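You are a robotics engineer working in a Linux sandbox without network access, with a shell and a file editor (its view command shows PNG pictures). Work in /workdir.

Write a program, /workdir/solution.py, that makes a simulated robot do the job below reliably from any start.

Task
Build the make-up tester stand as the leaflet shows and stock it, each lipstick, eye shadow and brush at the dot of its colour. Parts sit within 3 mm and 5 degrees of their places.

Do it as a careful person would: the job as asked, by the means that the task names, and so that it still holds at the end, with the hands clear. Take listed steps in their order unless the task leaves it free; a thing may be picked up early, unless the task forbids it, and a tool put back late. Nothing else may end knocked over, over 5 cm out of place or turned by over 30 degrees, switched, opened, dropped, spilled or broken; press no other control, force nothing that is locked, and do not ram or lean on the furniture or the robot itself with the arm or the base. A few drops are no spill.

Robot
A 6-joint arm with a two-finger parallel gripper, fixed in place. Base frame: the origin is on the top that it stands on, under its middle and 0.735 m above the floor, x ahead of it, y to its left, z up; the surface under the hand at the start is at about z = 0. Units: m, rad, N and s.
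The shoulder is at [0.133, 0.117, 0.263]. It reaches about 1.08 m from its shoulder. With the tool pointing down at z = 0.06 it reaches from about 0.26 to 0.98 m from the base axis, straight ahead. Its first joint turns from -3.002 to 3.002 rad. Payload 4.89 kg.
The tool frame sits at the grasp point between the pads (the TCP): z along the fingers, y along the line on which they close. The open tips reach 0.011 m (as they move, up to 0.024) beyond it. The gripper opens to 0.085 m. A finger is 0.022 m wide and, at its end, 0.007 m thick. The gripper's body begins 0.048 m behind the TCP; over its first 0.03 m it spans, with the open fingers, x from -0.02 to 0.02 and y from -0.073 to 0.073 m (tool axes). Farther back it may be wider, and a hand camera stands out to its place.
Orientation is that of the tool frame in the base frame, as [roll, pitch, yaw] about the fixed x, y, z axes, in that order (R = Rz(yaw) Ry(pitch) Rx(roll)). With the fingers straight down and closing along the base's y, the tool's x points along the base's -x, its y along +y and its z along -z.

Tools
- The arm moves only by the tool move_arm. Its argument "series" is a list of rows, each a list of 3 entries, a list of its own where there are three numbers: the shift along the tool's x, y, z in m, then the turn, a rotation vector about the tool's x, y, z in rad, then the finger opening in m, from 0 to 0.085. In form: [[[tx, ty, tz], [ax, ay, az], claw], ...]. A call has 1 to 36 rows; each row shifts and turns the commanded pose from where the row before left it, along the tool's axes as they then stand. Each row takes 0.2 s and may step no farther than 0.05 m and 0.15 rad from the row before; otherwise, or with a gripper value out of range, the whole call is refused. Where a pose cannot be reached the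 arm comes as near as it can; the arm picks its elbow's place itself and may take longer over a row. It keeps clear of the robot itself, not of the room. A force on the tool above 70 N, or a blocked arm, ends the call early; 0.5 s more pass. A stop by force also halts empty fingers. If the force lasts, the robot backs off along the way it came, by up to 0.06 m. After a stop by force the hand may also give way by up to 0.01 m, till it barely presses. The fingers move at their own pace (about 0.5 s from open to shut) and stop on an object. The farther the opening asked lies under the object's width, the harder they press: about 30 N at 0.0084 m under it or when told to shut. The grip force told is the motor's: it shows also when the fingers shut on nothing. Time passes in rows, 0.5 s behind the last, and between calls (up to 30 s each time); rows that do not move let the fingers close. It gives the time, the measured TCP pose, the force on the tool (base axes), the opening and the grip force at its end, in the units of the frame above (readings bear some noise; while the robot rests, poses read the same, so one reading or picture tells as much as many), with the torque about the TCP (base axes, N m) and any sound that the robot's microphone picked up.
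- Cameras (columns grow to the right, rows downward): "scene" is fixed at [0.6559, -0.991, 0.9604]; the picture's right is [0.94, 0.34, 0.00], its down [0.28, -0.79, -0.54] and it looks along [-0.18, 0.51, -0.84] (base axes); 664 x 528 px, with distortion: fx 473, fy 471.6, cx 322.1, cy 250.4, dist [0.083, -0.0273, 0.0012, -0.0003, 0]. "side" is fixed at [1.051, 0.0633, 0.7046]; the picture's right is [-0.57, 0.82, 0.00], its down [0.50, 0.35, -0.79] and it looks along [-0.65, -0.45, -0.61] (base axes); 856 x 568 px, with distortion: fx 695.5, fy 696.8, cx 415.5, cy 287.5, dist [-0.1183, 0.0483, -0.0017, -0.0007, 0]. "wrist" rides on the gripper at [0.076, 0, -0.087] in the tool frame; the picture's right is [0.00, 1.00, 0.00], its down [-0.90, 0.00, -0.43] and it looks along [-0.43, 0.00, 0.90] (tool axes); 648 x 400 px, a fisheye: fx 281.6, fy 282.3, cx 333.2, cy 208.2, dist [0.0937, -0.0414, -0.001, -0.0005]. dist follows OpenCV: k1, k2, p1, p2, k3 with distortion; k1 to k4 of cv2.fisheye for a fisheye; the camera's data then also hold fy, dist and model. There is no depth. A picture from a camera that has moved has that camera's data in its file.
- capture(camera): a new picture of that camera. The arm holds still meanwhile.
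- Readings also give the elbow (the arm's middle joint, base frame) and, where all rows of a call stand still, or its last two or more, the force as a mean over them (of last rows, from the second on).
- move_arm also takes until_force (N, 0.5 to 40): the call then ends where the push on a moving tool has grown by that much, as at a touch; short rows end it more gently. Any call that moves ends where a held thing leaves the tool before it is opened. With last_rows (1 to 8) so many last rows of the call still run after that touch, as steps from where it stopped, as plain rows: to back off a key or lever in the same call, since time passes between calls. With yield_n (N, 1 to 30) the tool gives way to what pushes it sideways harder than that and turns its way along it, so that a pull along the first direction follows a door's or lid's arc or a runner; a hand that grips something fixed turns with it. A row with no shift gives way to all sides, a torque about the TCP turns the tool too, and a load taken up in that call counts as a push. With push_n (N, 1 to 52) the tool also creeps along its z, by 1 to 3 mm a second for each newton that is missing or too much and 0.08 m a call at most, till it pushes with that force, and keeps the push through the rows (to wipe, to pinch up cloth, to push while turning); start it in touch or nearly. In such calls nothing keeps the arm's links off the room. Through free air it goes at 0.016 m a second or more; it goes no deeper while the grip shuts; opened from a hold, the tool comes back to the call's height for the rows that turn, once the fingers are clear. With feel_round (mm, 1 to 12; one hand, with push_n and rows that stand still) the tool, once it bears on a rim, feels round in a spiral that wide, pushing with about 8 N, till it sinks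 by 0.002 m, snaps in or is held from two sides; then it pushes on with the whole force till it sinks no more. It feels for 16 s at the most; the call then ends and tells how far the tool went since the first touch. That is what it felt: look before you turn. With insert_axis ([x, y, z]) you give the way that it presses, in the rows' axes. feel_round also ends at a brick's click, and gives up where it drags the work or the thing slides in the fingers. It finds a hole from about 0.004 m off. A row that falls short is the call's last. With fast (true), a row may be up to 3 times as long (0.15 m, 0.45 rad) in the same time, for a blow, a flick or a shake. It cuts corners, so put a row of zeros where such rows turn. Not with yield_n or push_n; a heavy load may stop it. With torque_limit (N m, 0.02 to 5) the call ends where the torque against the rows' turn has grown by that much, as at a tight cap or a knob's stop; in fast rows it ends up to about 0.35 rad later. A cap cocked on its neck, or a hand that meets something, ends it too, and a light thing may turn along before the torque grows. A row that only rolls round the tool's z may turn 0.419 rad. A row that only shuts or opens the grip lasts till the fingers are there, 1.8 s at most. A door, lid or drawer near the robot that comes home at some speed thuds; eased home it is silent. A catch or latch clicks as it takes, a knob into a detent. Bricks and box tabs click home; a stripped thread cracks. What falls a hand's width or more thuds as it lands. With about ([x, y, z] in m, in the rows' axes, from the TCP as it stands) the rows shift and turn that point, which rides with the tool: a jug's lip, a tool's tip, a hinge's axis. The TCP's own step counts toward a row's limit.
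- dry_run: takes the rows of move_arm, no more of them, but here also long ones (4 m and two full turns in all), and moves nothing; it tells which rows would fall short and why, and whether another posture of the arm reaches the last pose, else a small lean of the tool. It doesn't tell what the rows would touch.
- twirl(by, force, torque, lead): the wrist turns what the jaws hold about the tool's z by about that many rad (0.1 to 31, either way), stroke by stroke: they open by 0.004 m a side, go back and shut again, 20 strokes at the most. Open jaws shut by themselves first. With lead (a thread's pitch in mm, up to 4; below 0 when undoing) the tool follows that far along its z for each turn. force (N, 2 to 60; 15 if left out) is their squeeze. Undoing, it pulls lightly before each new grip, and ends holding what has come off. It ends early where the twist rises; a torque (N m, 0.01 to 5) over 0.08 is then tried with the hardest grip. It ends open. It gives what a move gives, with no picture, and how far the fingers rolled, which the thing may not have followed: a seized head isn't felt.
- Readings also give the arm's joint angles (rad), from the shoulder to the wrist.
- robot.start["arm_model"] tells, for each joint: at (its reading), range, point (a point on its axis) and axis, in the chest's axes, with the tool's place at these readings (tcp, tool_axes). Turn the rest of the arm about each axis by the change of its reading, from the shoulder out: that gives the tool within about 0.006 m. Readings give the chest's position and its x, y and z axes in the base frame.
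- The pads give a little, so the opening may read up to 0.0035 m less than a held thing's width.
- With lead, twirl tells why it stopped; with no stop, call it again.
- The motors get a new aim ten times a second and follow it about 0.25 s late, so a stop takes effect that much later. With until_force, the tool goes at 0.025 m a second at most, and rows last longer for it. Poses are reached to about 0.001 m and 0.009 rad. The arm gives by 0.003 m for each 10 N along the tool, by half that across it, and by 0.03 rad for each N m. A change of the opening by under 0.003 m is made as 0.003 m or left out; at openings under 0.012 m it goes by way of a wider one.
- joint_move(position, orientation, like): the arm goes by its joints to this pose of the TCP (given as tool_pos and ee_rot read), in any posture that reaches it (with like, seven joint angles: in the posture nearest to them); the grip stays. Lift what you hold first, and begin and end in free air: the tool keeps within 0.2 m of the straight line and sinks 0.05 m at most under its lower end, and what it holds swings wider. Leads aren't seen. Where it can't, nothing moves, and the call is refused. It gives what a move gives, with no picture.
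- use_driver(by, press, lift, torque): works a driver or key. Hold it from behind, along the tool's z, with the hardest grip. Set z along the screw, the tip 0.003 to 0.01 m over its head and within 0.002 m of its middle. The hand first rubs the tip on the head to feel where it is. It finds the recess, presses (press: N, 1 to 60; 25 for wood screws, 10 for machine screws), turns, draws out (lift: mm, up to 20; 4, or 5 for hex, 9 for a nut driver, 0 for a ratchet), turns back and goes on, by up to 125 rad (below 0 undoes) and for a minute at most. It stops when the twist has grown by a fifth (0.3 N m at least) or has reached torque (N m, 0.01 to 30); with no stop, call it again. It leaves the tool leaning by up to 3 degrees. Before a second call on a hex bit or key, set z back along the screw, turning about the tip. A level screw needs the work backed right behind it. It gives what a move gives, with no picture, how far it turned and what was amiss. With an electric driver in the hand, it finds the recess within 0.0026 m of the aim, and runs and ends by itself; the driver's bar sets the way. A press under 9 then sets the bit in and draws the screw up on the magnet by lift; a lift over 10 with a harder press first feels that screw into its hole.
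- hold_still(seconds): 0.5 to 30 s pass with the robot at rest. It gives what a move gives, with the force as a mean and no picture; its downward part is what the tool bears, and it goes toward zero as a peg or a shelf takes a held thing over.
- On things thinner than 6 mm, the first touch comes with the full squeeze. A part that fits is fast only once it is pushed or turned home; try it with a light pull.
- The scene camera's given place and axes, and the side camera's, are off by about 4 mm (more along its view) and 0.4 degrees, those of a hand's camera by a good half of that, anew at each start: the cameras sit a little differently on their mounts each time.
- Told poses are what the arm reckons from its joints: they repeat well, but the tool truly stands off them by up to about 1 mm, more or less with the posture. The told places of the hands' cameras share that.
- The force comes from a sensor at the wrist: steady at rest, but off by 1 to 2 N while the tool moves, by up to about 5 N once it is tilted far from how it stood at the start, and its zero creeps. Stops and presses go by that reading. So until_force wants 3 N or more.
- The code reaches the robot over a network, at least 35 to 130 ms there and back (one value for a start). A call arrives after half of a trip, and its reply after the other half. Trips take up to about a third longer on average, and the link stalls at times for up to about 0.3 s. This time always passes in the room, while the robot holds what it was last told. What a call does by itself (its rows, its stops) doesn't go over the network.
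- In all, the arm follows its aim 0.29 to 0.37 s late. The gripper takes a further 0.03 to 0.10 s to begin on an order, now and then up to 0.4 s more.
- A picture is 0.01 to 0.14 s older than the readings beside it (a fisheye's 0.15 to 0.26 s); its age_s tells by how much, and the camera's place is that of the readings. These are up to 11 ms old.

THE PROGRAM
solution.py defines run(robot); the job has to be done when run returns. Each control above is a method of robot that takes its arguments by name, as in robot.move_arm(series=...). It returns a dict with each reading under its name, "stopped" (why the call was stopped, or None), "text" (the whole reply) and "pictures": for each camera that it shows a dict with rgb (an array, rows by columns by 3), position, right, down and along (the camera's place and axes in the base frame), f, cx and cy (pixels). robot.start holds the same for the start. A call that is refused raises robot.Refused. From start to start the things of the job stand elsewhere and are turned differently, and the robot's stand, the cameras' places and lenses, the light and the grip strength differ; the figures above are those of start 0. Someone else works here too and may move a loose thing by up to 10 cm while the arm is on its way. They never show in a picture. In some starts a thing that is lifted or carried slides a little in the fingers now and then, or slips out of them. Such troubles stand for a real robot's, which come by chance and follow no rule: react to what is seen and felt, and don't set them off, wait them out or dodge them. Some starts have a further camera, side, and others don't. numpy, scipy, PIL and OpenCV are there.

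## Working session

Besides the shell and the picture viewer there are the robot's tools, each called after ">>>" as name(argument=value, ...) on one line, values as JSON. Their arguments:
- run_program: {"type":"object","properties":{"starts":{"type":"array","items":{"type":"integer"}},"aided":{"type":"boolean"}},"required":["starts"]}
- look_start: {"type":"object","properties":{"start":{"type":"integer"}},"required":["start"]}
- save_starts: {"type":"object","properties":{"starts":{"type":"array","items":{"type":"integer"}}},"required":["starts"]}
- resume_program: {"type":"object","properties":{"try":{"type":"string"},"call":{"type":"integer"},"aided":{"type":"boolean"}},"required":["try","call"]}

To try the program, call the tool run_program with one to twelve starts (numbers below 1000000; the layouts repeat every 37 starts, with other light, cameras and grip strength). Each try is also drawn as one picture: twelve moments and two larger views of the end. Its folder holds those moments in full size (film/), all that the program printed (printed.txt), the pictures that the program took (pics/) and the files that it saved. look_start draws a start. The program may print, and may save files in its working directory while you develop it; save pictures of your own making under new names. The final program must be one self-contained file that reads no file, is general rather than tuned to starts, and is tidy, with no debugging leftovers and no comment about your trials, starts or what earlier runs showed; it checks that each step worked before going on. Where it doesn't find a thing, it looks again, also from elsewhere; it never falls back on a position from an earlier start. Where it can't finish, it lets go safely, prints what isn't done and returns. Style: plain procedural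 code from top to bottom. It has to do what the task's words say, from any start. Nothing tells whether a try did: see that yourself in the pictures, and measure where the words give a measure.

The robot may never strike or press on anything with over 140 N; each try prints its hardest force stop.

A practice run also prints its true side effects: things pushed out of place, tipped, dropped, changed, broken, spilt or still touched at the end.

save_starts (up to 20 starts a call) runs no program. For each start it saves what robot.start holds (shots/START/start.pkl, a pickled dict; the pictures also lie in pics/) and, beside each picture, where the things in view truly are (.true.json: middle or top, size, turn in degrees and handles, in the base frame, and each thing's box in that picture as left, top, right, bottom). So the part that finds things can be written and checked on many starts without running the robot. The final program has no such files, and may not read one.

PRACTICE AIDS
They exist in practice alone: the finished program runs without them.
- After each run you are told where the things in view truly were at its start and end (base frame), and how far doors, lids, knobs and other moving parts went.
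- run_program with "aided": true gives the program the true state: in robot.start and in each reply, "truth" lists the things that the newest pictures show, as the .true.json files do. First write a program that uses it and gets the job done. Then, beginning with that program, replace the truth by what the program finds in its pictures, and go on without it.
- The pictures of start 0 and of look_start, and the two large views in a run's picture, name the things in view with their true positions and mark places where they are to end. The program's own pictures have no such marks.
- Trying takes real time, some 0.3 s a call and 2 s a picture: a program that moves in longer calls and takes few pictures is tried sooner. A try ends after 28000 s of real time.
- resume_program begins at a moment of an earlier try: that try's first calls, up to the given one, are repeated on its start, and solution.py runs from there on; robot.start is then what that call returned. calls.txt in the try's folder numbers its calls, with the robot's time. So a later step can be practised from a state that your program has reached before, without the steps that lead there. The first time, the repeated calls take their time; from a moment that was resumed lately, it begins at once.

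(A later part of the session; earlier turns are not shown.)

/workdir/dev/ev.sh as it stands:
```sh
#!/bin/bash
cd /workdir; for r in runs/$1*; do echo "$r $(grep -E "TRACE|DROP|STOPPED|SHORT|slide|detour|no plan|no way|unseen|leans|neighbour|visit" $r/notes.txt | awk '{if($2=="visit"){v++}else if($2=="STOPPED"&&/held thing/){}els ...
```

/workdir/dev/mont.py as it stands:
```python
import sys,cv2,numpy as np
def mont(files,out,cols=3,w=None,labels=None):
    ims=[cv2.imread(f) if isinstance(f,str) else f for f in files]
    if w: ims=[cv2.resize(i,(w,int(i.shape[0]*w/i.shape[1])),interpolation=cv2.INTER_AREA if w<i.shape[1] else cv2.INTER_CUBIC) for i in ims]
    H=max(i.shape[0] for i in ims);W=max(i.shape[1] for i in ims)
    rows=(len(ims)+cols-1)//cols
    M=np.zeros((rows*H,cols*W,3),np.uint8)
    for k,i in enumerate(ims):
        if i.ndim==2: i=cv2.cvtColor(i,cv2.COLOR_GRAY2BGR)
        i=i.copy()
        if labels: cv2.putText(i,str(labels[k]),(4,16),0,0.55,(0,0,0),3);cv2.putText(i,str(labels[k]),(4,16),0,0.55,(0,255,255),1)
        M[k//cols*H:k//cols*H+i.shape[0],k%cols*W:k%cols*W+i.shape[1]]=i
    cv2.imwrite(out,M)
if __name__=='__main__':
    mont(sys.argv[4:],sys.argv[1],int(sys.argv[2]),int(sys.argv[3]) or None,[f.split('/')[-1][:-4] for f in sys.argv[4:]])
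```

>>> run_program(starts=[136,101,102,103,104,105,106,107,108,109,110,111])

```text
start 136: the program ran to its end; ended at 892 s after 428 calls; force stops 0; side effects: none; picture: runs/029_start136/film.png
truly, at the start (base frame, m): tester stand base middle [0.421, -0.501, 0.012], turned 26.0 degrees; lipstick riser middle [0.455, -0.864, 0.018], turned 84.0 degrees; beige lipstick middle [0.35, -0.167, 0.04], turned 169.0 degrees; pink lipstick middle [0.268, -0.192, 0.04], turned 25.0 degrees; orange lipstick middle [0.332, -0.133, 0.04], turned 4.0 degrees; red lipstick middle [0.249, -0.246, 0.04], turned -143.0 degrees; purple lipstick middle [0.337, -0.206, 0.04], turned 36.0 degrees; brown lipstick middle [0.242, -0.098, 0.04], turned 69.0 degrees; blue eye shadow middle [0.45, -0.135, 0.013], turned 91.0 degrees; teal eye shadow middle [0.394, -0.256, 0.013], turned 91.0 degrees; green eye shadow middle [0.391, -0.084, 0.013], turned 41.0 degrees; yellow eye shadow middle [0.452, -0.215, 0.013], turned 91.0 degrees; grey eye shadow middle [0.393, -0.176, 0.013], turned 91.0 degrees; bronzer brush middle [0.339, -0.796, 0.071], turned 84.0 degrees; blush brush middle [0.344, -0.746, 0.067], turned 84.0 degrees; eye brush middle [0.333, -0.845, 0.062], turned 84.0 degrees
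truly, at the end (base frame, m): tester stand base middle [0.421, -0.501, 0.012], turned 26.0 degrees; lipstick riser middle [0.398, -0.503, 0.031], turned 26.0 degrees; beige lipstick middle [0.324, -0.54, 0.066], turned 89.0 degrees; pink lipstick middle [0.354, -0.525, 0.066], turned 51.0 degrees; orange lipstick middle [0.384, -0.511, 0.066], turned -2.0 degrees; red lipstick middle [0.414, -0.496, 0.066], turned -57.0 degrees; purple lipstick middle [0.443, -0.482, 0.066], turned 92.0 degrees; brown lipstick middle [0.473, -0.468, 0.066], turned 125.0 degrees; blue eye shadow middle [0.353, -0.595, 0.026], turned 57.0 degrees; teal eye shadow middle [0.399, -0.574, 0.026], turned 86.0 degrees; green eye shadow middle [0.445, -0.552, 0.026], turned 22.0 degrees; yellow eye shadow middle [0.492, -0.53, 0.026], turned 86.0 degrees; grey eye shadow middle [0.537, -0.507, 0.026], turned 101.0 degrees; bronzer brush middle [0.493, -0.397, 0.072], turned 154.0 degrees; blush brush middle [0.509, -0.43, 0.068], turned 79.0 degrees; eye brush middle [0.524, -0.463, 0.063], turned -116.0 degrees
The stand is built and stocked.

start 101: the program ran to its end; ended at 956 s after 464 calls; force stops 0; side effects: none; picture: runs/029_start101/film.png
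truly, at the start (base frame, m): tester stand base middle [0.644, 0.034, 0.012], turned -34.0 degrees; lipstick riser middle [0.433, -0.219, 0.018], turned 55.0 degrees; beige lipstick middle [0.778, 0.297, 0.04], turned 45.0 degrees; pink lipstick middle [0.68, 0.357, 0.036], turned 19.0 degrees; orange lipstick middle [0.794, 0.337, 0.04], turned -178.0 degrees; red lipstick middle [0.689, 0.286, 0.04], turned 45.0 degrees; purple lipstick middle [0.702, 0.22, 0.04], turned -150.0 degrees; brown lipstick middle [0.794, 0.409, 0.04], turned -75.0 degrees; blue eye shadow middle [0.893, 0.238, 0.013], turned 45.0 degrees; teal eye shadow middle [0.767, 0.194, 0.013], turned 45.0 degrees; green eye shadow middle [0.874, 0.359, 0.013], turned 131.0 degrees; yellow eye shadow middle [0.837, 0.182, 0.013], turned 45.0 degrees; grey eye shadow middle [0.798, 0.252, 0.013], turned -73.0 degrees; bronzer brush middle [0.364, -0.104, 0.071], turned 55.0 degrees; blush brush middle [0.393, -0.063, 0.067], turned 55.0 degrees; eye brush middle [0.335, -0.145, 0.062], turned 55.0 degrees
truly, at the end (base frame, m): tester stand base middle [0.645, 0.034, 0.012], turned -34.0 degrees; lipstick riser middle [0.631, 0.053, 0.031], turned 146.0 degrees; beige lipstick middle [0.563, 0.098, 0.066], turned -63.0 degrees; pink lipstick middle [0.59, 0.08, 0.066], turned 74.0 degrees; orange lipstick middle [0.618, 0.062, 0.066], turned 117.0 degrees; red lipstick middle [0.646, 0.043, 0.066], turned 101.0 degrees; purple lipstick middle [0.673, 0.026, 0.066], turned 176.0 degrees; brown lipstick middle [0.7, 0.007, 0.066], turned -109.0 degrees; blue eye shadow middle [0.528, 0.043, 0.026], turned 56.0 degrees; teal eye shadow middle [0.571, 0.015, 0.026], turned -34.0 degrees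; green eye shadow middle [0.614, -0.013, 0.026], turned -172.0 degrees; yellow eye shadow middle [0.656, -0.041, 0.026], turned 146.0 degrees; grey eye shadow middle [0.698, -0.069, 0.026], turned -107.0 degrees; bronzer brush middle [0.77, 0.024, 0.072], turned 52.0 degrees; blush brush middle [0.751, -0.005, 0.068], turned -83.0 degrees; eye brush middle [0.73, -0.036, 0.063], turned 22.0 degrees
The stand is built and stocked.

start 102: the program ran to its end; ended at 973 s after 451 calls; force stops 0; side effects: none; picture: runs/029_start102/film.png
truly, at the start (base frame, m): tester stand base middle [0.521, -0.053, 0.012], turned 155.0 degrees; lipstick riser middle [0.338, -0.332, 0.018], turned 39.0 degrees; beige lipstick middle [0.678, 0.192, 0.04], turned 7.0 degrees; pink lipstick middle [0.666, 0.297, 0.04], turned 134.0 degrees; orange lipstick middle [0.725, 0.272, 0.04], turned 50.0 degrees; red lipstick middle [0.619, 0.216, 0.04], turned 45.0 degrees; purple lipstick middle [0.67, 0.143, 0.04], turned -9.0 degrees; brown lipstick middle [0.756, 0.332, 0.04], turned 10.0 degrees; blue eye shadow middle [0.822, 0.168, 0.013], turned 45.0 degrees; teal eye shadow middle [0.704, 0.091, 0.013], turned -168.0 degrees; green eye shadow middle [0.81, 0.237, 0.013], turned 45.0 degrees; yellow eye shadow middle [0.766, 0.111, 0.013], turned 45.0 degrees; grey eye shadow middle [0.754, 0.199, 0.013], turned 65.0 degrees; bronzer brush middle [0.304, -0.202, 0.071], turned 39.0 degrees; blush brush middle [0.343, -0.171, 0.067], turned 39.0 degrees; eye brush middle [0.265, -0.233, 0.062], turned 39.0 degrees
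truly, at the end (base frame, m): tester stand base middle [0.521, -0.053, 0.012], turned 155.0 degrees; lipstick riser middle [0.538, -0.07, 0.031], turned -26.0 degrees; beige lipstick middle [0.612, -0.106, 0.066], turned -79.0 degrees; pink lipstick middle [0.583, -0.092, 0.066], turned -177.0 degrees; orange lipstick middle [0.553, -0.078, 0.066], turned 9.0 degrees; red lipstick middle [0.523, -0.064, 0.066], turned 19.0 degrees; purple lipstick middle [0.494, -0.05, 0.066], turned -35.0 degrees; brown lipstick middle [0.464, -0.035, 0.066], turned -15.0 degrees; blue eye shadow middle [0.638, -0.047, 0.026], turned -100.0 degrees; teal eye shadow middle [0.592, -0.025, 0.026], turned -88.0 degrees; green eye shadow middle [0.546, -0.003, 0.026], turned -71.0 degrees; yellow eye shadow middle [0.499, 0.019, 0.026], turned 124.0 degrees; grey eye shadow middle [0.453, 0.04, 0.026], turned 9.0 degrees; bronzer brush middle [0.395, -0.062, 0.072], turned -61.0 degrees; blush brush middle [0.411, -0.03, 0.068], turned 151.0 degrees; eye brush middle [0.426, 0.003, 0.063], turned 134.0 degrees
The stand is built and stocked.

start 103: the program ran to its end; ended at 960 s after 457 calls; force stops 0; side effects: none; picture: runs/029_start103/film.png
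truly, at the start (base frame, m): tester stand base middle [0.591, 0.048, 0.012], turned -39.0 degrees; lipstick riser middle [0.451, -0.226, 0.018], turned 36.0 degrees; beige lipstick middle [0.774, 0.254, 0.04], turned 156.0 degrees; pink lipstick middle [0.714, 0.34, 0.04], turned 157.0 degrees; orange lipstick middle [0.827, 0.347, 0.04], turned 45.0 degrees; red lipstick middle [0.63, 0.259, 0.04], turned -27.0 degrees; purple lipstick middle [0.674, 0.217, 0.04], turned -42.0 degrees; brown lipstick middle [0.788, 0.386, 0.04], turned 45.0 degrees; blue eye shadow middle [0.893, 0.239, 0.013], turned 45.0 degrees; teal eye shadow middle [0.765, 0.171, 0.013], turned -53.0 degrees; green eye shadow middle [0.88, 0.308, 0.013], turned 45.0 degrees; yellow eye shadow middle [0.836, 0.182, 0.013], turned 45.0 degrees; grey eye shadow middle [0.834, 0.263, 0.013], turned 159.0 degrees; bronzer brush middle [0.423, -0.095, 0.071], turned 36.0 degrees; blush brush middle [0.464, -0.065, 0.067], turned 36.0 degrees; eye brush middle [0.383, -0.124, 0.062], turned 36.0 degrees
truly, at the end (base frame, m): tester stand base middle [0.591, 0.048, 0.012], turned -39.0 degrees; lipstick riser middle [0.578, 0.067, 0.031], turned 141.0 degrees; beige lipstick middle [0.514, 0.119, 0.066], turned 72.0 degrees; pink lipstick middle [0.54, 0.098, 0.066], turned 119.0 degrees; orange lipstick middle [0.566, 0.078, 0.066], turned 7.0 degrees; red lipstick middle [0.592, 0.057, 0.066], turned -66.0 degrees; purple lipstick middle [0.617, 0.036, 0.066], turned -81.0 degrees; brown lipstick middle [0.643, 0.016, 0.066], turned 7.0 degrees; blue eye shadow middle [0.476, 0.068, 0.026], turned 52.0 degrees; teal eye shadow middle [0.515, 0.036, 0.026], turned 44.0 degrees; green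 eye shadow middle [0.555, 0.004, 0.026], turned 97.0 degrees; yellow eye shadow middle [0.595, -0.027, 0.026], turned -38.0 degrees; grey eye shadow middle [0.635, -0.059, 0.026], turned 120.0 degrees; bronzer brush middle [0.716, 0.028, 0.072], turned 13.0 degrees; blush brush middle [0.693, 0.0, 0.068], turned -138.0 degrees; eye brush middle [0.671, -0.029, 0.063], turned -93.0 degrees
The stand is built and stocked.

start 104: the program ran to its end; ended at 1040 s after 490 calls; force stops 0; side effects: none; picture: runs/029_start104/film.png
truly, at the start (base frame, m): tester stand base middle [0.551, -0.047, 0.012], turned 123.0 degrees; lipstick riser middle [0.356, -0.3, 0.018], turned 51.0 degrees; beige lipstick middle [0.678, 0.188, 0.04], turned -128.0 degrees; pink lipstick middle [0.673, 0.284, 0.04], turned -23.0 degrees; orange lipstick middle [0.748, 0.28, 0.04], turned 49.0 degrees; red lipstick middle [0.591, 0.231, 0.04], turned -102.0 degrees; purple lipstick middle [0.619, 0.136, 0.04], turned 4.0 degrees; brown lipstick middle [0.723, 0.314, 0.04], turned 168.0 degrees; blue eye shadow middle [0.821, 0.177, 0.013], turned 49.0 degrees; teal eye shadow middle [0.722, 0.128, 0.013], turned -32.0 degrees; green eye shadow middle [0.804, 0.245, 0.013], turned 49.0 degrees; yellow eye shadow middle [0.785, 0.11, 0.013], turned 100.0 degrees; grey eye shadow middle [0.748, 0.208, 0.013], turned 75.0 degrees; bronzer brush middle [0.295, -0.18, 0.071], turned 51.0 degrees; blush brush middle [0.326, -0.141, 0.067], turned 51.0 degrees; eye brush middle [0.263, -0.22, 0.062], turned 51.0 degrees
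truly, at the end (base frame, m): tester stand base middle [0.551, -0.047, 0.012], turned 123.0 degrees; lipstick riser middle [0.556, -0.071, 0.031], turned 123.0 degrees; beige lipstick middle [0.602, -0.14, 0.066], turned 145.0 degrees; pink lipstick middle [0.583, -0.112, 0.066], turned -80.0 degrees; orange lipstick middle [0.565, -0.084, 0.066], turned 67.0 degrees; red lipstick middle [0.547, -0.057, 0.066], turned -158.0 degrees; purple lipstick middle [0.529, -0.03, 0.066], turned -53.0 degrees; brown lipstick middle [0.511, -0.002, 0.066], turned 111.0 degrees; blue eye shadow middle [0.653, -0.102, 0.026], turned -93.0 degrees; teal eye shadow middle [0.626, -0.06, 0.026], turned 16.0 degrees; green eye shadow middle [0.598, -0.016, 0.026], turned 22.0 degrees; yellow eye shadow middle [0.57, 0.026, 0.026], turned 148.0 degrees; grey eye shadow middle [0.542, 0.068, 0.026], turned 108.0 degrees; bronzer brush middle [0.439, 0.011, 0.072], turned 161.0 degrees; blush brush middle [0.469, 0.03, 0.068], turned -141.0 degrees; eye brush middle [0.499, 0.05, 0.063], turned 114.0 degrees
The stand is built and stocked.

start 105: the program ran to its end; ended at 886 s after 437 calls; force stops 0; side effects: none; picture: runs/029_start105/film.png
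truly, at the start (base frame, m): tester stand base middle [0.344, -0.442, 0.012], turned 87.0 degrees; lipstick riser middle [0.524, -0.622, 0.014], turned -75.0 degrees; beige lipstick middle [0.363, -0.125, 0.04], turned 78.0 degrees; pink lipstick middle [0.285, -0.14, 0.04], turned 90.0 degrees; orange lipstick middle [0.34, -0.07, 0.04], turned 90.0 degrees; red lipstick middle [0.275, -0.189, 0.04], turned -156.0 degrees; purple lipstick middle [0.341, -0.158, 0.04], turned 5.0 degrees; brown lipstick middle [0.26, -0.081, 0.04], turned -170.0 degrees; blue eye shadow middle [0.463, -0.1, 0.013], turned 90.0 degrees; teal eye shadow middle [0.41, -0.257, 0.013], turned -175.0 degrees; green eye shadow middle [0.405, -0.06, 0.013], turned 90.0 degrees; yellow eye shadow middle [0.463, -0.18, 0.013], turned 90.0 degrees; grey eye shadow middle [0.405, -0.14, 0.013], turned 90.0 degrees; bronzer brush middle [0.329, -0.704, 0.071], turned 87.0 degrees; blush brush middle [0.331, -0.655, 0.067], turned 87.0 degrees; eye brush middle [0.326, -0.754, 0.062], turned 87.0 degrees
truly, at the end (base frame, m): tester stand base middle [0.344, -0.442, 0.012], turned 87.0 degrees; lipstick riser middle [0.335, -0.464, 0.031], turned -93.0 degrees; beige lipstick middle [0.331, -0.547, 0.066], turned 6.0 degrees; pink lipstick middle [0.332, -0.514, 0.066], turned 147.0 degrees; orange lipstick middle [0.334, -0.481, 0.066], turned 162.0 degrees; red lipstick middle [0.336, -0.448, 0.066], turned 171.0 degrees; purple lipstick middle [0.337, -0.415, 0.066], turned -88.0 degrees; brown lipstick middle [0.34, -0.382, 0.066], turned -72.0 degrees; blue eye shadow middle [0.394, -0.547, 0.026], turned 11.0 degrees; teal eye shadow middle [0.397, -0.496, 0.026], turned -129.0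 degrees; green eye shadow middle [0.4, -0.445, 0.026], turned 132.0 degrees; yellow eye shadow middle [0.402, -0.395, 0.026], turned 117.0 degrees; grey eye shadow middle [0.405, -0.344, 0.026], turned 147.0 degrees; bronzer brush middle [0.287, -0.33, 0.072], turned 112.0 degrees; blush brush middle [0.324, -0.331, 0.068], turned 83.0 degrees; eye brush middle [0.359, -0.333, 0.063], turned 53.0 degrees
The stand is built and stocked.

start 106: the program ran to its end; ended at 872 s after 413 calls; force stops 0; side effects: none; picture: runs/029_start106/film.png
truly, at the start (base frame, m): tester stand base middle [0.374, -0.426, 0.012], turned -168.0 degrees; lipstick riser middle [0.459, -0.727, 0.018], turned -90.0 degrees; beige lipstick middle [0.357, -0.153, 0.04], turned 141.0 degrees; pink lipstick middle [0.259, -0.131, 0.04], turned -110.0 degrees; orange lipstick middle [0.34, -0.07, 0.04], turned 90.0 degrees; red lipstick middle [0.254, -0.209, 0.04], turned 169.0 degrees; purple lipstick middle [0.327, -0.257, 0.04], turned 15.0 degrees; brown lipstick middle [0.285, -0.07, 0.04], turned 90.0 degrees; blue eye shadow middle [0.463, -0.1, 0.013], turned 90.0 degrees; teal eye shadow middle [0.392, -0.205, 0.013], turned -113.0 degrees; green eye shadow middle [0.4, -0.017, 0.013], turned 146.0 degrees; yellow eye shadow middle [0.463, -0.18, 0.013], turned 90.0 degrees; grey eye shadow middle [0.405, -0.14, 0.013], turned 90.0 degrees; bronzer brush middle [0.32, -0.715, 0.071], turned 91.0 degrees; blush brush middle [0.319, -0.665, 0.067], turned 91.0 degrees; eye brush middle [0.321, -0.765, 0.062], turned 91.0 degrees
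truly, at the end (base frame, m): tester stand base middle [0.374, -0.426, 0.012], turned -168.0 degrees; lipstick riser middle [0.397, -0.429, 0.031], turned -168.0 degrees; beige lipstick middle [0.478, -0.412, 0.066], turned 168.0 degrees; pink lipstick middle [0.446, -0.419, 0.066], turned 142.0 degrees; orange lipstick middle [0.413, -0.426, 0.066], turned -48.0 degrees; red lipstick middle [0.382, -0.433, 0.066], turned 61.0 degrees; purple lipstick middle [0.349, -0.439, 0.066], turned 42.0 degrees; brown lipstick middle [0.316, -0.446, 0.066], turned 117.0 degrees; blue eye shadow middle [0.462, -0.35, 0.026], turned 147.0 degrees; teal eye shadow middle [0.413, -0.36, 0.026], turned -177.0 degrees; green eye shadow middle [0.363, -0.371, 0.026], turned -172.0 degrees; yellow eye shadow middle [0.313, -0.381, 0.026], turned 26.0 degrees; grey eye shadow middle [0.263, -0.392, 0.026], turned 86.0 degrees; bronzer brush middle [0.279, -0.509, 0.072], turned 133.0 degrees; blush brush middle [0.272, -0.474, 0.068], turned -91.0 degrees; eye brush middle [0.265, -0.439, 0.063], turned 88.0 degrees
The stand is built and stocked.

start 107: the program ran to its end; ended at 1005 s after 482 calls; force stops 0; side effects: none; picture: runs/029_start107/film.png
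truly, at the start (base frame, m): tester stand base middle [0.499, -0.001, 0.012], turned 40.0 degrees; lipstick riser middle [0.36, -0.31, 0.018], turned 43.0 degrees; beige lipstick middle [0.694, 0.202, 0.04], turned 167.0 degrees; pink lipstick middle [0.629, 0.261, 0.04], turned 150.0 degrees; orange lipstick middle [0.757, 0.276, 0.04], turned 45.0 degrees; red lipstick middle [0.556, 0.232, 0.036], turned -101.0 degrees; purple lipstick middle [0.608, 0.167, 0.04], turned -88.0 degrees; brown lipstick middle [0.686, 0.296, 0.04], turned -155.0 degrees; blue eye shadow middle [0.81, 0.161, 0.013], turned -66.0 degrees; teal eye shadow middle [0.697, 0.124, 0.013], turned 45.0 degrees; green eye shadow middle [0.816, 0.283, 0.013], turned 55.0 degrees; yellow eye shadow middle [0.766, 0.111, 0.013], turned 45.0 degrees; grey eye shadow middle [0.753, 0.18, 0.013], turned 45.0 degrees; bronzer brush middle [0.316, -0.183, 0.071], turned 43.0 degrees; blush brush middle [0.352, -0.148, 0.067], turned 43.0 degrees; eye brush middle [0.279, -0.217, 0.062], turned 43.0 degrees
truly, at the end (base frame, m): tester stand base middle [0.499, -0.001, 0.012], turned 40.0 degrees; lipstick riser middle [0.478, -0.009, 0.031], turned 40.0 degrees; beige lipstick middle [0.415, -0.062, 0.066], turned 132.0 degrees; pink lipstick middle [0.44, -0.041, 0.066], turned -170.0 degrees; orange lipstick middle [0.465, -0.02, 0.066], turned 86.0 degrees; red lipstick middle [0.491, 0.001, 0.066], turned -61.0 degrees; purple lipstick middle [0.516, 0.022, 0.066], turned -47.0 degrees; brown lipstick middle [0.541, 0.044, 0.066], turned -114.0 degrees; blue eye shadow middle [0.457, -0.11, 0.026], turned 19.0 degrees; teal eye shadow middle [0.496, -0.077, 0.026], turned -5.0 degrees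; green eye shadow middle [0.535, -0.044, 0.026], turned 5.0 degrees; yellow eye shadow middle [0.574, -0.011, 0.026], turned 40.0 degrees; grey eye shadow middle [0.613, 0.021, 0.026], turned 85.0 degrees; bronzer brush middle [0.544, 0.117, 0.072], turned 143.0 degrees; blush brush middle [0.566, 0.09, 0.068], turned 68.0 degrees; eye brush middle [0.59, 0.062, 0.063], turned 24.0 degrees
The stand is built and stocked.

start 108: the program ran to its end; ended at 936 s after 448 calls; force stops 0; side effects: none; picture: runs/029_start108/film.png
truly, at the start (base frame, m): tester stand base middle [0.496, 0.001, 0.012], turned 38.0 degrees; lipstick riser middle [0.324, -0.34, 0.018], turned 43.0 degrees; beige lipstick middle [0.714, 0.22, 0.04], turned -53.0 degrees; pink lipstick middle [0.668, 0.295, 0.04], turned -18.0 degrees; orange lipstick middle [0.751, 0.279, 0.04], turned 45.0 degrees; red lipstick middle [0.577, 0.206, 0.04], turned 108.0 degrees; purple lipstick middle [0.65, 0.229, 0.04], turned 9.0 degrees; brown lipstick middle [0.724, 0.333, 0.04], turned -117.0 degrees; blue eye shadow middle [0.828, 0.177, 0.013], turned -22.0 degrees; teal eye shadow middle [0.67, 0.109, 0.013], turned -69.0 degrees; green eye shadow middle [0.841, 0.259, 0.013], turned 161.0 degrees; yellow eye shadow middle [0.76, 0.114, 0.013], turned 45.0 degrees; grey eye shadow middle [0.747, 0.183, 0.013], turned 45.0 degrees; bronzer brush middle [0.279, -0.212, 0.071], turned 43.0 degrees; blush brush middle [0.316, -0.178, 0.067], turned 43.0 degrees; eye brush middle [0.243, -0.247, 0.062], turned 43.0 degrees
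truly, at the end (base frame, m): tester stand base middle [0.496, 0.001, 0.012], turned 38.0 degrees; lipstick riser middle [0.474, -0.006, 0.031], turned 38.0 degrees; beige lipstick middle [0.409, -0.057, 0.066], turned -134.0 degrees; pink lipstick middle [0.435, -0.036, 0.066], turned 5.0 degrees; orange lipstick middle [0.461, -0.016, 0.066], turned 24.0 degrees; red lipstick middle [0.487, 0.004, 0.066], turned 146.0 degrees; purple lipstick middle [0.513, 0.025, 0.066], turned 48.0 degrees; brown lipstick middle [0.539, 0.045, 0.066], turned -80.0 degrees; blue eye shadow middle [0.451, -0.107, 0.026], turned 61.0 degrees; teal eye shadow middle [0.49, -0.075, 0.026], turned -121.0 degrees; green eye shadow middle [0.53, -0.043, 0.026], turned 109.0 degrees; yellow eye shadow middle [0.571, -0.011, 0.026], turned 39.0 degrees; grey eye shadow middle [0.61, 0.02, 0.026], turned 83.0 degrees; bronzer brush middle [0.544, 0.118, 0.072], turned 156.0 degrees; blush brush middle [0.566, 0.089, 0.068], turned 96.0 degrees; eye brush middle [0.589, 0.061, 0.063], turned 81.0 degrees
The stand is built and stocked.

start 109: the program ran to its end; ended at 873 s after 424 calls; force stops 0; side effects: none; picture: runs/029_start109/film.png
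truly, at the start (base frame, m): tester stand base middle [0.387, -0.468, 0.012], turned 18.0 degrees; lipstick riser middle [0.472, -0.803, 0.018], turned -89.0 degrees; beige lipstick middle [0.322, -0.182, 0.04], turned 63.0 degrees; pink lipstick middle [0.272, -0.153, 0.04], turned 91.0 degrees; orange lipstick middle [0.326, -0.082, 0.04], turned 91.0 degrees; red lipstick middle [0.263, -0.207, 0.04], turned -12.0 degrees; purple lipstick middle [0.319, -0.261, 0.04], turned 27.0 degrees; brown lipstick middle [0.261, -0.05, 0.04], turned -13.0 degrees; blue eye shadow middle [0.47, -0.112, 0.013], turned -17.0 degrees; teal eye shadow middle [0.427, -0.268, 0.013], turned -53.0 degrees; green eye shadow middle [0.419, -0.044, 0.013], turned -150.0 degrees; yellow eye shadow middle [0.452, -0.204, 0.013], turned -122.0 degrees; grey eye shadow middle [0.372, -0.152, 0.013], turned 2.0 degrees; bronzer brush middle [0.33, -0.746, 0.071], turned 94.0 degrees; blush brush middle [0.326, -0.696, 0.067], turned 94.0 degrees; eye brush middle [0.333, -0.796, 0.062], turned 94.0 degrees
truly, at the end (base frame, m): tester stand base middle [0.388, -0.468, 0.012], turned 18.0 degrees; lipstick riser middle [0.365, -0.468, 0.031], turned 18.0 degrees; beige lipstick middle [0.286, -0.494, 0.066], turned 82.0 degrees; pink lipstick middle [0.318, -0.483, 0.066], turned 171.0 degrees; orange lipstick middle [0.35, -0.473, 0.066], turned 122.0 degrees; red lipstick middle [0.381, -0.462, 0.066], turned 36.0 degrees; purple lipstick middle [0.412, -0.452, 0.066], turned 46.0 degrees; brown lipstick middle [0.443, -0.442, 0.066], turned 21.0 degrees; blue eye shadow middle [0.309, -0.553, 0.026], turned -133.0 degrees; teal eye shadow middle [0.357, -0.537, 0.026], turned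 -80.0 degrees; green eye shadow middle [0.405, -0.521, 0.026], turned 169.0 degrees; yellow eye shadow middle [0.453, -0.505, 0.026], turned -134.0 degrees; grey eye shadow middle [0.502, -0.489, 0.026], turned 8.0 degrees; bronzer brush middle [0.473, -0.375, 0.072], turned 157.0 degrees; blush brush middle [0.484, -0.409, 0.068], turned 99.0 degrees; eye brush middle [0.495, -0.443, 0.063], turned -173.0 degrees
The stand is built and stocked.

start 110: the program ran to its end; ended at 943 s after 450 calls; force stops 0; side effects: none; picture: runs/029_start110/film.png
truly, at the start (base frame, m): tester stand base middle [0.55, -0.053, 0.012], turned 38.0 degrees; lipstick riser middle [0.35, -0.309, 0.018], turned 51.0 degrees; beige lipstick middle [0.707, 0.226, 0.04], turned 45.0 degrees; pink lipstick middle [0.682, 0.284, 0.04], turned 14.0 degrees; orange lipstick middle [0.757, 0.249, 0.04], turned -28.0 degrees; red lipstick middle [0.582, 0.221, 0.04], turned -31.0 degrees; purple lipstick middle [0.676, 0.209, 0.04], turned -71.0 degrees; brown lipstick middle [0.751, 0.366, 0.04], turned -3.0 degrees; blue eye shadow middle [0.849, 0.169, 0.013], turned -49.0 degrees; teal eye shadow middle [0.664, 0.111, 0.013], turned 139.0 degrees; green eye shadow middle [0.832, 0.267, 0.013], turned 145.0 degrees; yellow eye shadow middle [0.766, 0.111, 0.013], turned 45.0 degrees; grey eye shadow middle [0.753, 0.18, 0.013], turned 45.0 degrees; bronzer brush middle [0.289, -0.189, 0.071], turned 51.0 degrees; blush brush middle [0.32, -0.15, 0.067], turned 51.0 degrees; eye brush middle [0.257, -0.227, 0.062], turned 51.0 degrees
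truly, at the end (base frame, m): tester stand base middle [0.55, -0.053, 0.012], turned 38.0 degrees; lipstick riser middle [0.528, -0.06, 0.031], turned 38.0 degrees; beige lipstick middle [0.463, -0.111, 0.066], turned 26.0 degrees; pink lipstick middle [0.489, -0.09, 0.066], turned 52.0 degrees; orange lipstick middle [0.515, -0.07, 0.066], turned 10.0 degrees; red lipstick middle [0.54, -0.05, 0.066], turned 7.0 degrees; purple lipstick middle [0.566, -0.029, 0.066], turned -33.0 degrees; brown lipstick middle [0.593, -0.009, 0.066], turned 35.0 degrees; blue eye shadow middle [0.504, -0.16, 0.026], turned 34.0 degrees; teal eye shadow middle [0.543, -0.128, 0.026], turned 88.0 degrees; green eye shadow middle [0.584, -0.096, 0.026], turned 93.0 degrees; yellow eye shadow middle [0.624, -0.065, 0.026], turned 38.0 degrees; grey eye shadow middle [0.665, -0.034, 0.026], turned 83.0 degrees; bronzer brush middle [0.598, 0.064, 0.072], turned 149.0 degrees; blush brush middle [0.62, 0.036, 0.068], turned 44.0 degrees; eye brush middle [0.643, 0.007, 0.063], turned 74.0 degrees
The stand is built and stocked.

start 111: the program ran to its end; ended at 872 s after 422 calls; force stops 0; side effects: none; picture: runs/029_start111/film.png
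truly, at the start (base frame, m): tester stand base middle [0.409, -0.456, 0.012], turned 91.0 degrees; lipstick riser middle [0.499, -0.805, 0.018], turned -94.0 degrees; beige lipstick middle [0.312, -0.178, 0.04], turned -92.0 degrees; pink lipstick middle [0.228, -0.14, 0.036], turned -15.0 degrees; orange lipstick middle [0.34, -0.07, 0.04], turned 90.0 degrees; red lipstick middle [0.285, -0.21, 0.04], turned 90.0 degrees; purple lipstick middle [0.332, -0.241, 0.04], turned 142.0 degrees; brown lipstick middle [0.229, -0.057, 0.036], turned 133.0 degrees; blue eye shadow middle [0.486, -0.104, 0.013], turned -42.0 degrees; teal eye shadow middle [0.429, -0.26, 0.013], turned -175.0 degrees; green eye shadow middle [0.412, -0.065, 0.013], turned 143.0 degrees; yellow eye shadow middle [0.463, -0.18, 0.013], turned 90.0 degrees; grey eye shadow middle [0.405, -0.14, 0.013], turned 90.0 degrees; bronzer brush middle [0.356, -0.747, 0.071], turned 88.0 degrees; blush brush middle [0.358, -0.697, 0.067], turned 88.0 degrees; eye brush middle [0.354, -0.797, 0.062], turned 88.0 degrees
truly, at the end (base frame, m): tester stand base middle [0.409, -0.456, 0.012], turned 91.0 degrees; lipstick riser middle [0.401, -0.478, 0.031], turned -89.0 degrees; beige lipstick middle [0.402, -0.56, 0.066], turned -166.0 degrees; pink lipstick middle [0.402, -0.527, 0.066], turned 106.0 degrees; orange lipstick middle [0.401, -0.494, 0.066], turned 166.0 degrees; red lipstick middle [0.4, -0.461, 0.066], turned 2.0 degrees; purple lipstick middle [0.4, -0.428, 0.066], turned 53.0 degrees; brown lipstick middle [0.399, -0.395, 0.066], turned -120.0 degrees; blue eye shadow middle [0.467, -0.557, 0.026], turned -131.0 degrees; teal eye shadow middle [0.466, -0.506, 0.026], turned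 -129.0 degrees; green eye shadow middle [0.465, -0.455, 0.026], turned 174.0 degrees; yellow eye shadow middle [0.464, -0.404, 0.026], turned 136.0 degrees; grey eye shadow middle [0.463, -0.353, 0.026], turned 151.0 degrees; bronzer brush middle [0.344, -0.347, 0.072], turned -166.0 degrees; blush brush middle [0.38, -0.346, 0.068], turned 89.0 degrees; eye brush middle [0.417, -0.345, 0.063], turned 28.0 degrees
The stand is built and stocked.
```

```bash
cd /workdir; ls; ls runs | tail -20; dev/ev.sh 029 2>&1 | head -100
```

```text
dev
pics
runs
shots
solution.py
src
start0
v
026_start93
026_start94
026_start95
026_start96
026_start97
026_start99
027_start99
028_start99
029_start101
029_start102
029_start103
029_start104
029_start105
029_start106
029_start107
029_start108
029_start109
029_start110
029_start111
029_start136
runs/029_start101 | 218.4 slide 2.975  | 229.7 slide 2.9749  | 853.5 slide 1.5447  visits 2
runs/029_start102 visits 3
runs/029_start103 | 224.4 slide 1.65  visits 2
runs/029_start104 | 800.9 slide 1.6175  | 812.9 slide 1.1933  | 873.7 slide 1.2097  | 901.0 leans? blush  visits 2
runs/029_start105 | 80.2 SHORT (np.float64(0.00401255945655314),  | 357.0 slide 1.2249  | 368.4 slide 0.9295  visits 3
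runs/029_start106 visits 2
runs/029_start107 visits 3
runs/029_start108 | 94.2 SHORT (np.float64(0.003074967116137831),  | 918.2 SHORT (np.float64(0.003960087551134842),  visits 2
runs/029_start109 | 120.0 slide 2.1253  visits 2
runs/029_start110 | 145.5 slide 0.6612  visits 2
runs/029_start111 | 354.3 slide 1.262  visits 2
runs/029_start136 | 90.7 SHORT (np.float64(0.0046592626073674055),  | 279.7 slide 0.3609  visits 2
```

```bash
cd /workdir; cat dev/final.py; cat dev/fin.py; python3 dev/final.py /tmp/final_check.py; wc /tmp/final_check.py
```

```text
import glob,re,ast,sys
src=''.join(open(f).read() for f in sorted(glob.glob('/workdir/src/*.py')))
src=''.join(l for l in src.splitlines(True) if not re.match(r'\s*note\(',l))
src=re.sub(r'\n{4,}','\n\n\n',src).rstrip()+'\n'
src=re.sub(r'([^\n])\n\n(# -{20})',r'\1\n\n\n\2',src)
ast.parse(src); assert not re.search(r'\bnote\(',src)
out=sys.argv[1] if len(sys.argv)>1 else '/workdir/solution.py'
open(out,'w').write(src)
for i,l in enumerate(src.splitlines(),1):
    if len(l)>120: print('long',i,len(l),l.strip()[:70])
names=[n.name for n in ast.parse(src).body if isinstance(n,ast.FunctionDef)]+[t.id for n in ast.parse(src).body if isinstance(n,ast.Assign) for x in n.targets for t in ast.walk(x) if isinstance(t,ast.Name)]
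print('unused',[n for n in names if len(re.findall(r'\b'+n+r'\b',src))<2],len(src.splitlines()),'lines')
import builtins
T=ast.parse(src); top=set(names)|set(dir(builtins))|{a.asname or a.name for n in T.body if isinstance(n,(ast.Import,ast.ImportFrom)) for a in n.names}
for f in [n for n in T.body if isinstance(n,ast.FunctionDef)]:
    st={n.id for n in ast.walk(f) if isinstance(n,ast.Name) and isinstance(n.ctx,ast.Store)}|{n.arg for n in ast.walk(f) if isinstance(n,ast.arg)}|{n.name for n in ast.walk(f) if isinstance(n,(ast.FunctionDef,ast.ExceptHandler)) and n is not f}
    ld={n.id for n in ast.walk(f) if isinstance(n,ast.Name) and isinstance(n.ctx,ast.Load)}
    if st-ld-{'_'}: print(f.name,'unused local',st-ld-{'_'})
    if ld-st-top: print(f.name,'UNDEFINED',ld-st-top)
    sh=st&set(n.name for n in T.body if isinstance(n,ast.FunctionDef))
    if sh: print(f.name,'shadows',sh)
# montage of the last inspection pictures of runs; prints worst seat readings
import sys,glob,pickle,re,numpy as np,cv2
sys.path.insert(0,'/workdir/dev')
from mont import mont
from dbg import picture,lib
L=lib(); ims=[];lab=[]
for r in sorted(sum((glob.glob('/workdir/runs/'+a+'*') for a in sys.argv[1:]),[])):
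    P=sorted(glob.glob(r+'/pics/*_wrist.png'))[1:]
    N=open(r+'/notes.txt').read().split('===== inspection')
    D=pickle.load(open(r+'/log.pkl','rb')); t0=float(N[-2].split()[-1]) if len(N)>1 else 0
    ii=[i for i,e in enumerate(D['log']) if e['t']>t0+.1][:3]
    for i in ii[:1]+ii[2:]:
        v=L['make_view'](picture(P[i])); c=L['project'](v,L['carried'](D['poses']['base'],np.array([0,0.02,.07])))
        im=cv2.copyMakeBorder(cv2.imread(P[i]),200,200,200,200,0); x,y=np.int32(c)+200
        ims.append(im[y-135:y+135,x-160:x+160]); lab.append(r.split('/')[-1])
    last={}
    for l in open(r+'/notes.txt'):
        m=re.search(r'sits\? ([a-z ]+) \[(.*?)\] (\S+) (\S+) (\S+) (\S+)',l)
        if m: last[m[1]]=(np.abs(eval('['+m[2]+']')).max(),float(m[3]),float(m[5]))
    print(r.split('/')[-1],len(last),[(k,round(float(a),1),round(b,1),round(c,2)) for k,(a,b,c) in last.items() if a>1.5 or b>1.8 or c<.45])
mont(ims,'/workdir/v/a.png',4,480,lab)
unused ['run'] 2064 lines
  2064  13688 102517 /tmp/final_check.py
```

```bash
cd /workdir/dev; python3 fin.py 029
```

```text
029_start101 19 [('orange lipstick', 1.9, 0.3, 0.55)]
029_start102 19 []
029_start103 19 []
029_start104 19 [('pink lipstick', 2.1, 0.2, 0.57), ('orange lipstick', 1.6, 0.1, 0.6), ('purple lipstick', 1.7, 0.3, 0.58), ('bronzer brush', 1.6, 0.4, 0.89), ('blush brush', 1.6, 0.3, 0.8)]
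029_start105 19 [('beige lipstick', 1.6, 0.2, 0.71)]
029_start106 19 []
029_start107 19 []
029_start108 19 []
029_start109 19 []
029_start110 19 [('mirror', 2.0, 0.4, 0.8)]
029_start111 19 []
029_start136 19 [('beige lipstick', 1.7, 0.3, 0.68), ('pink lipstick', 1.6, 0.2, 0.72)]
```

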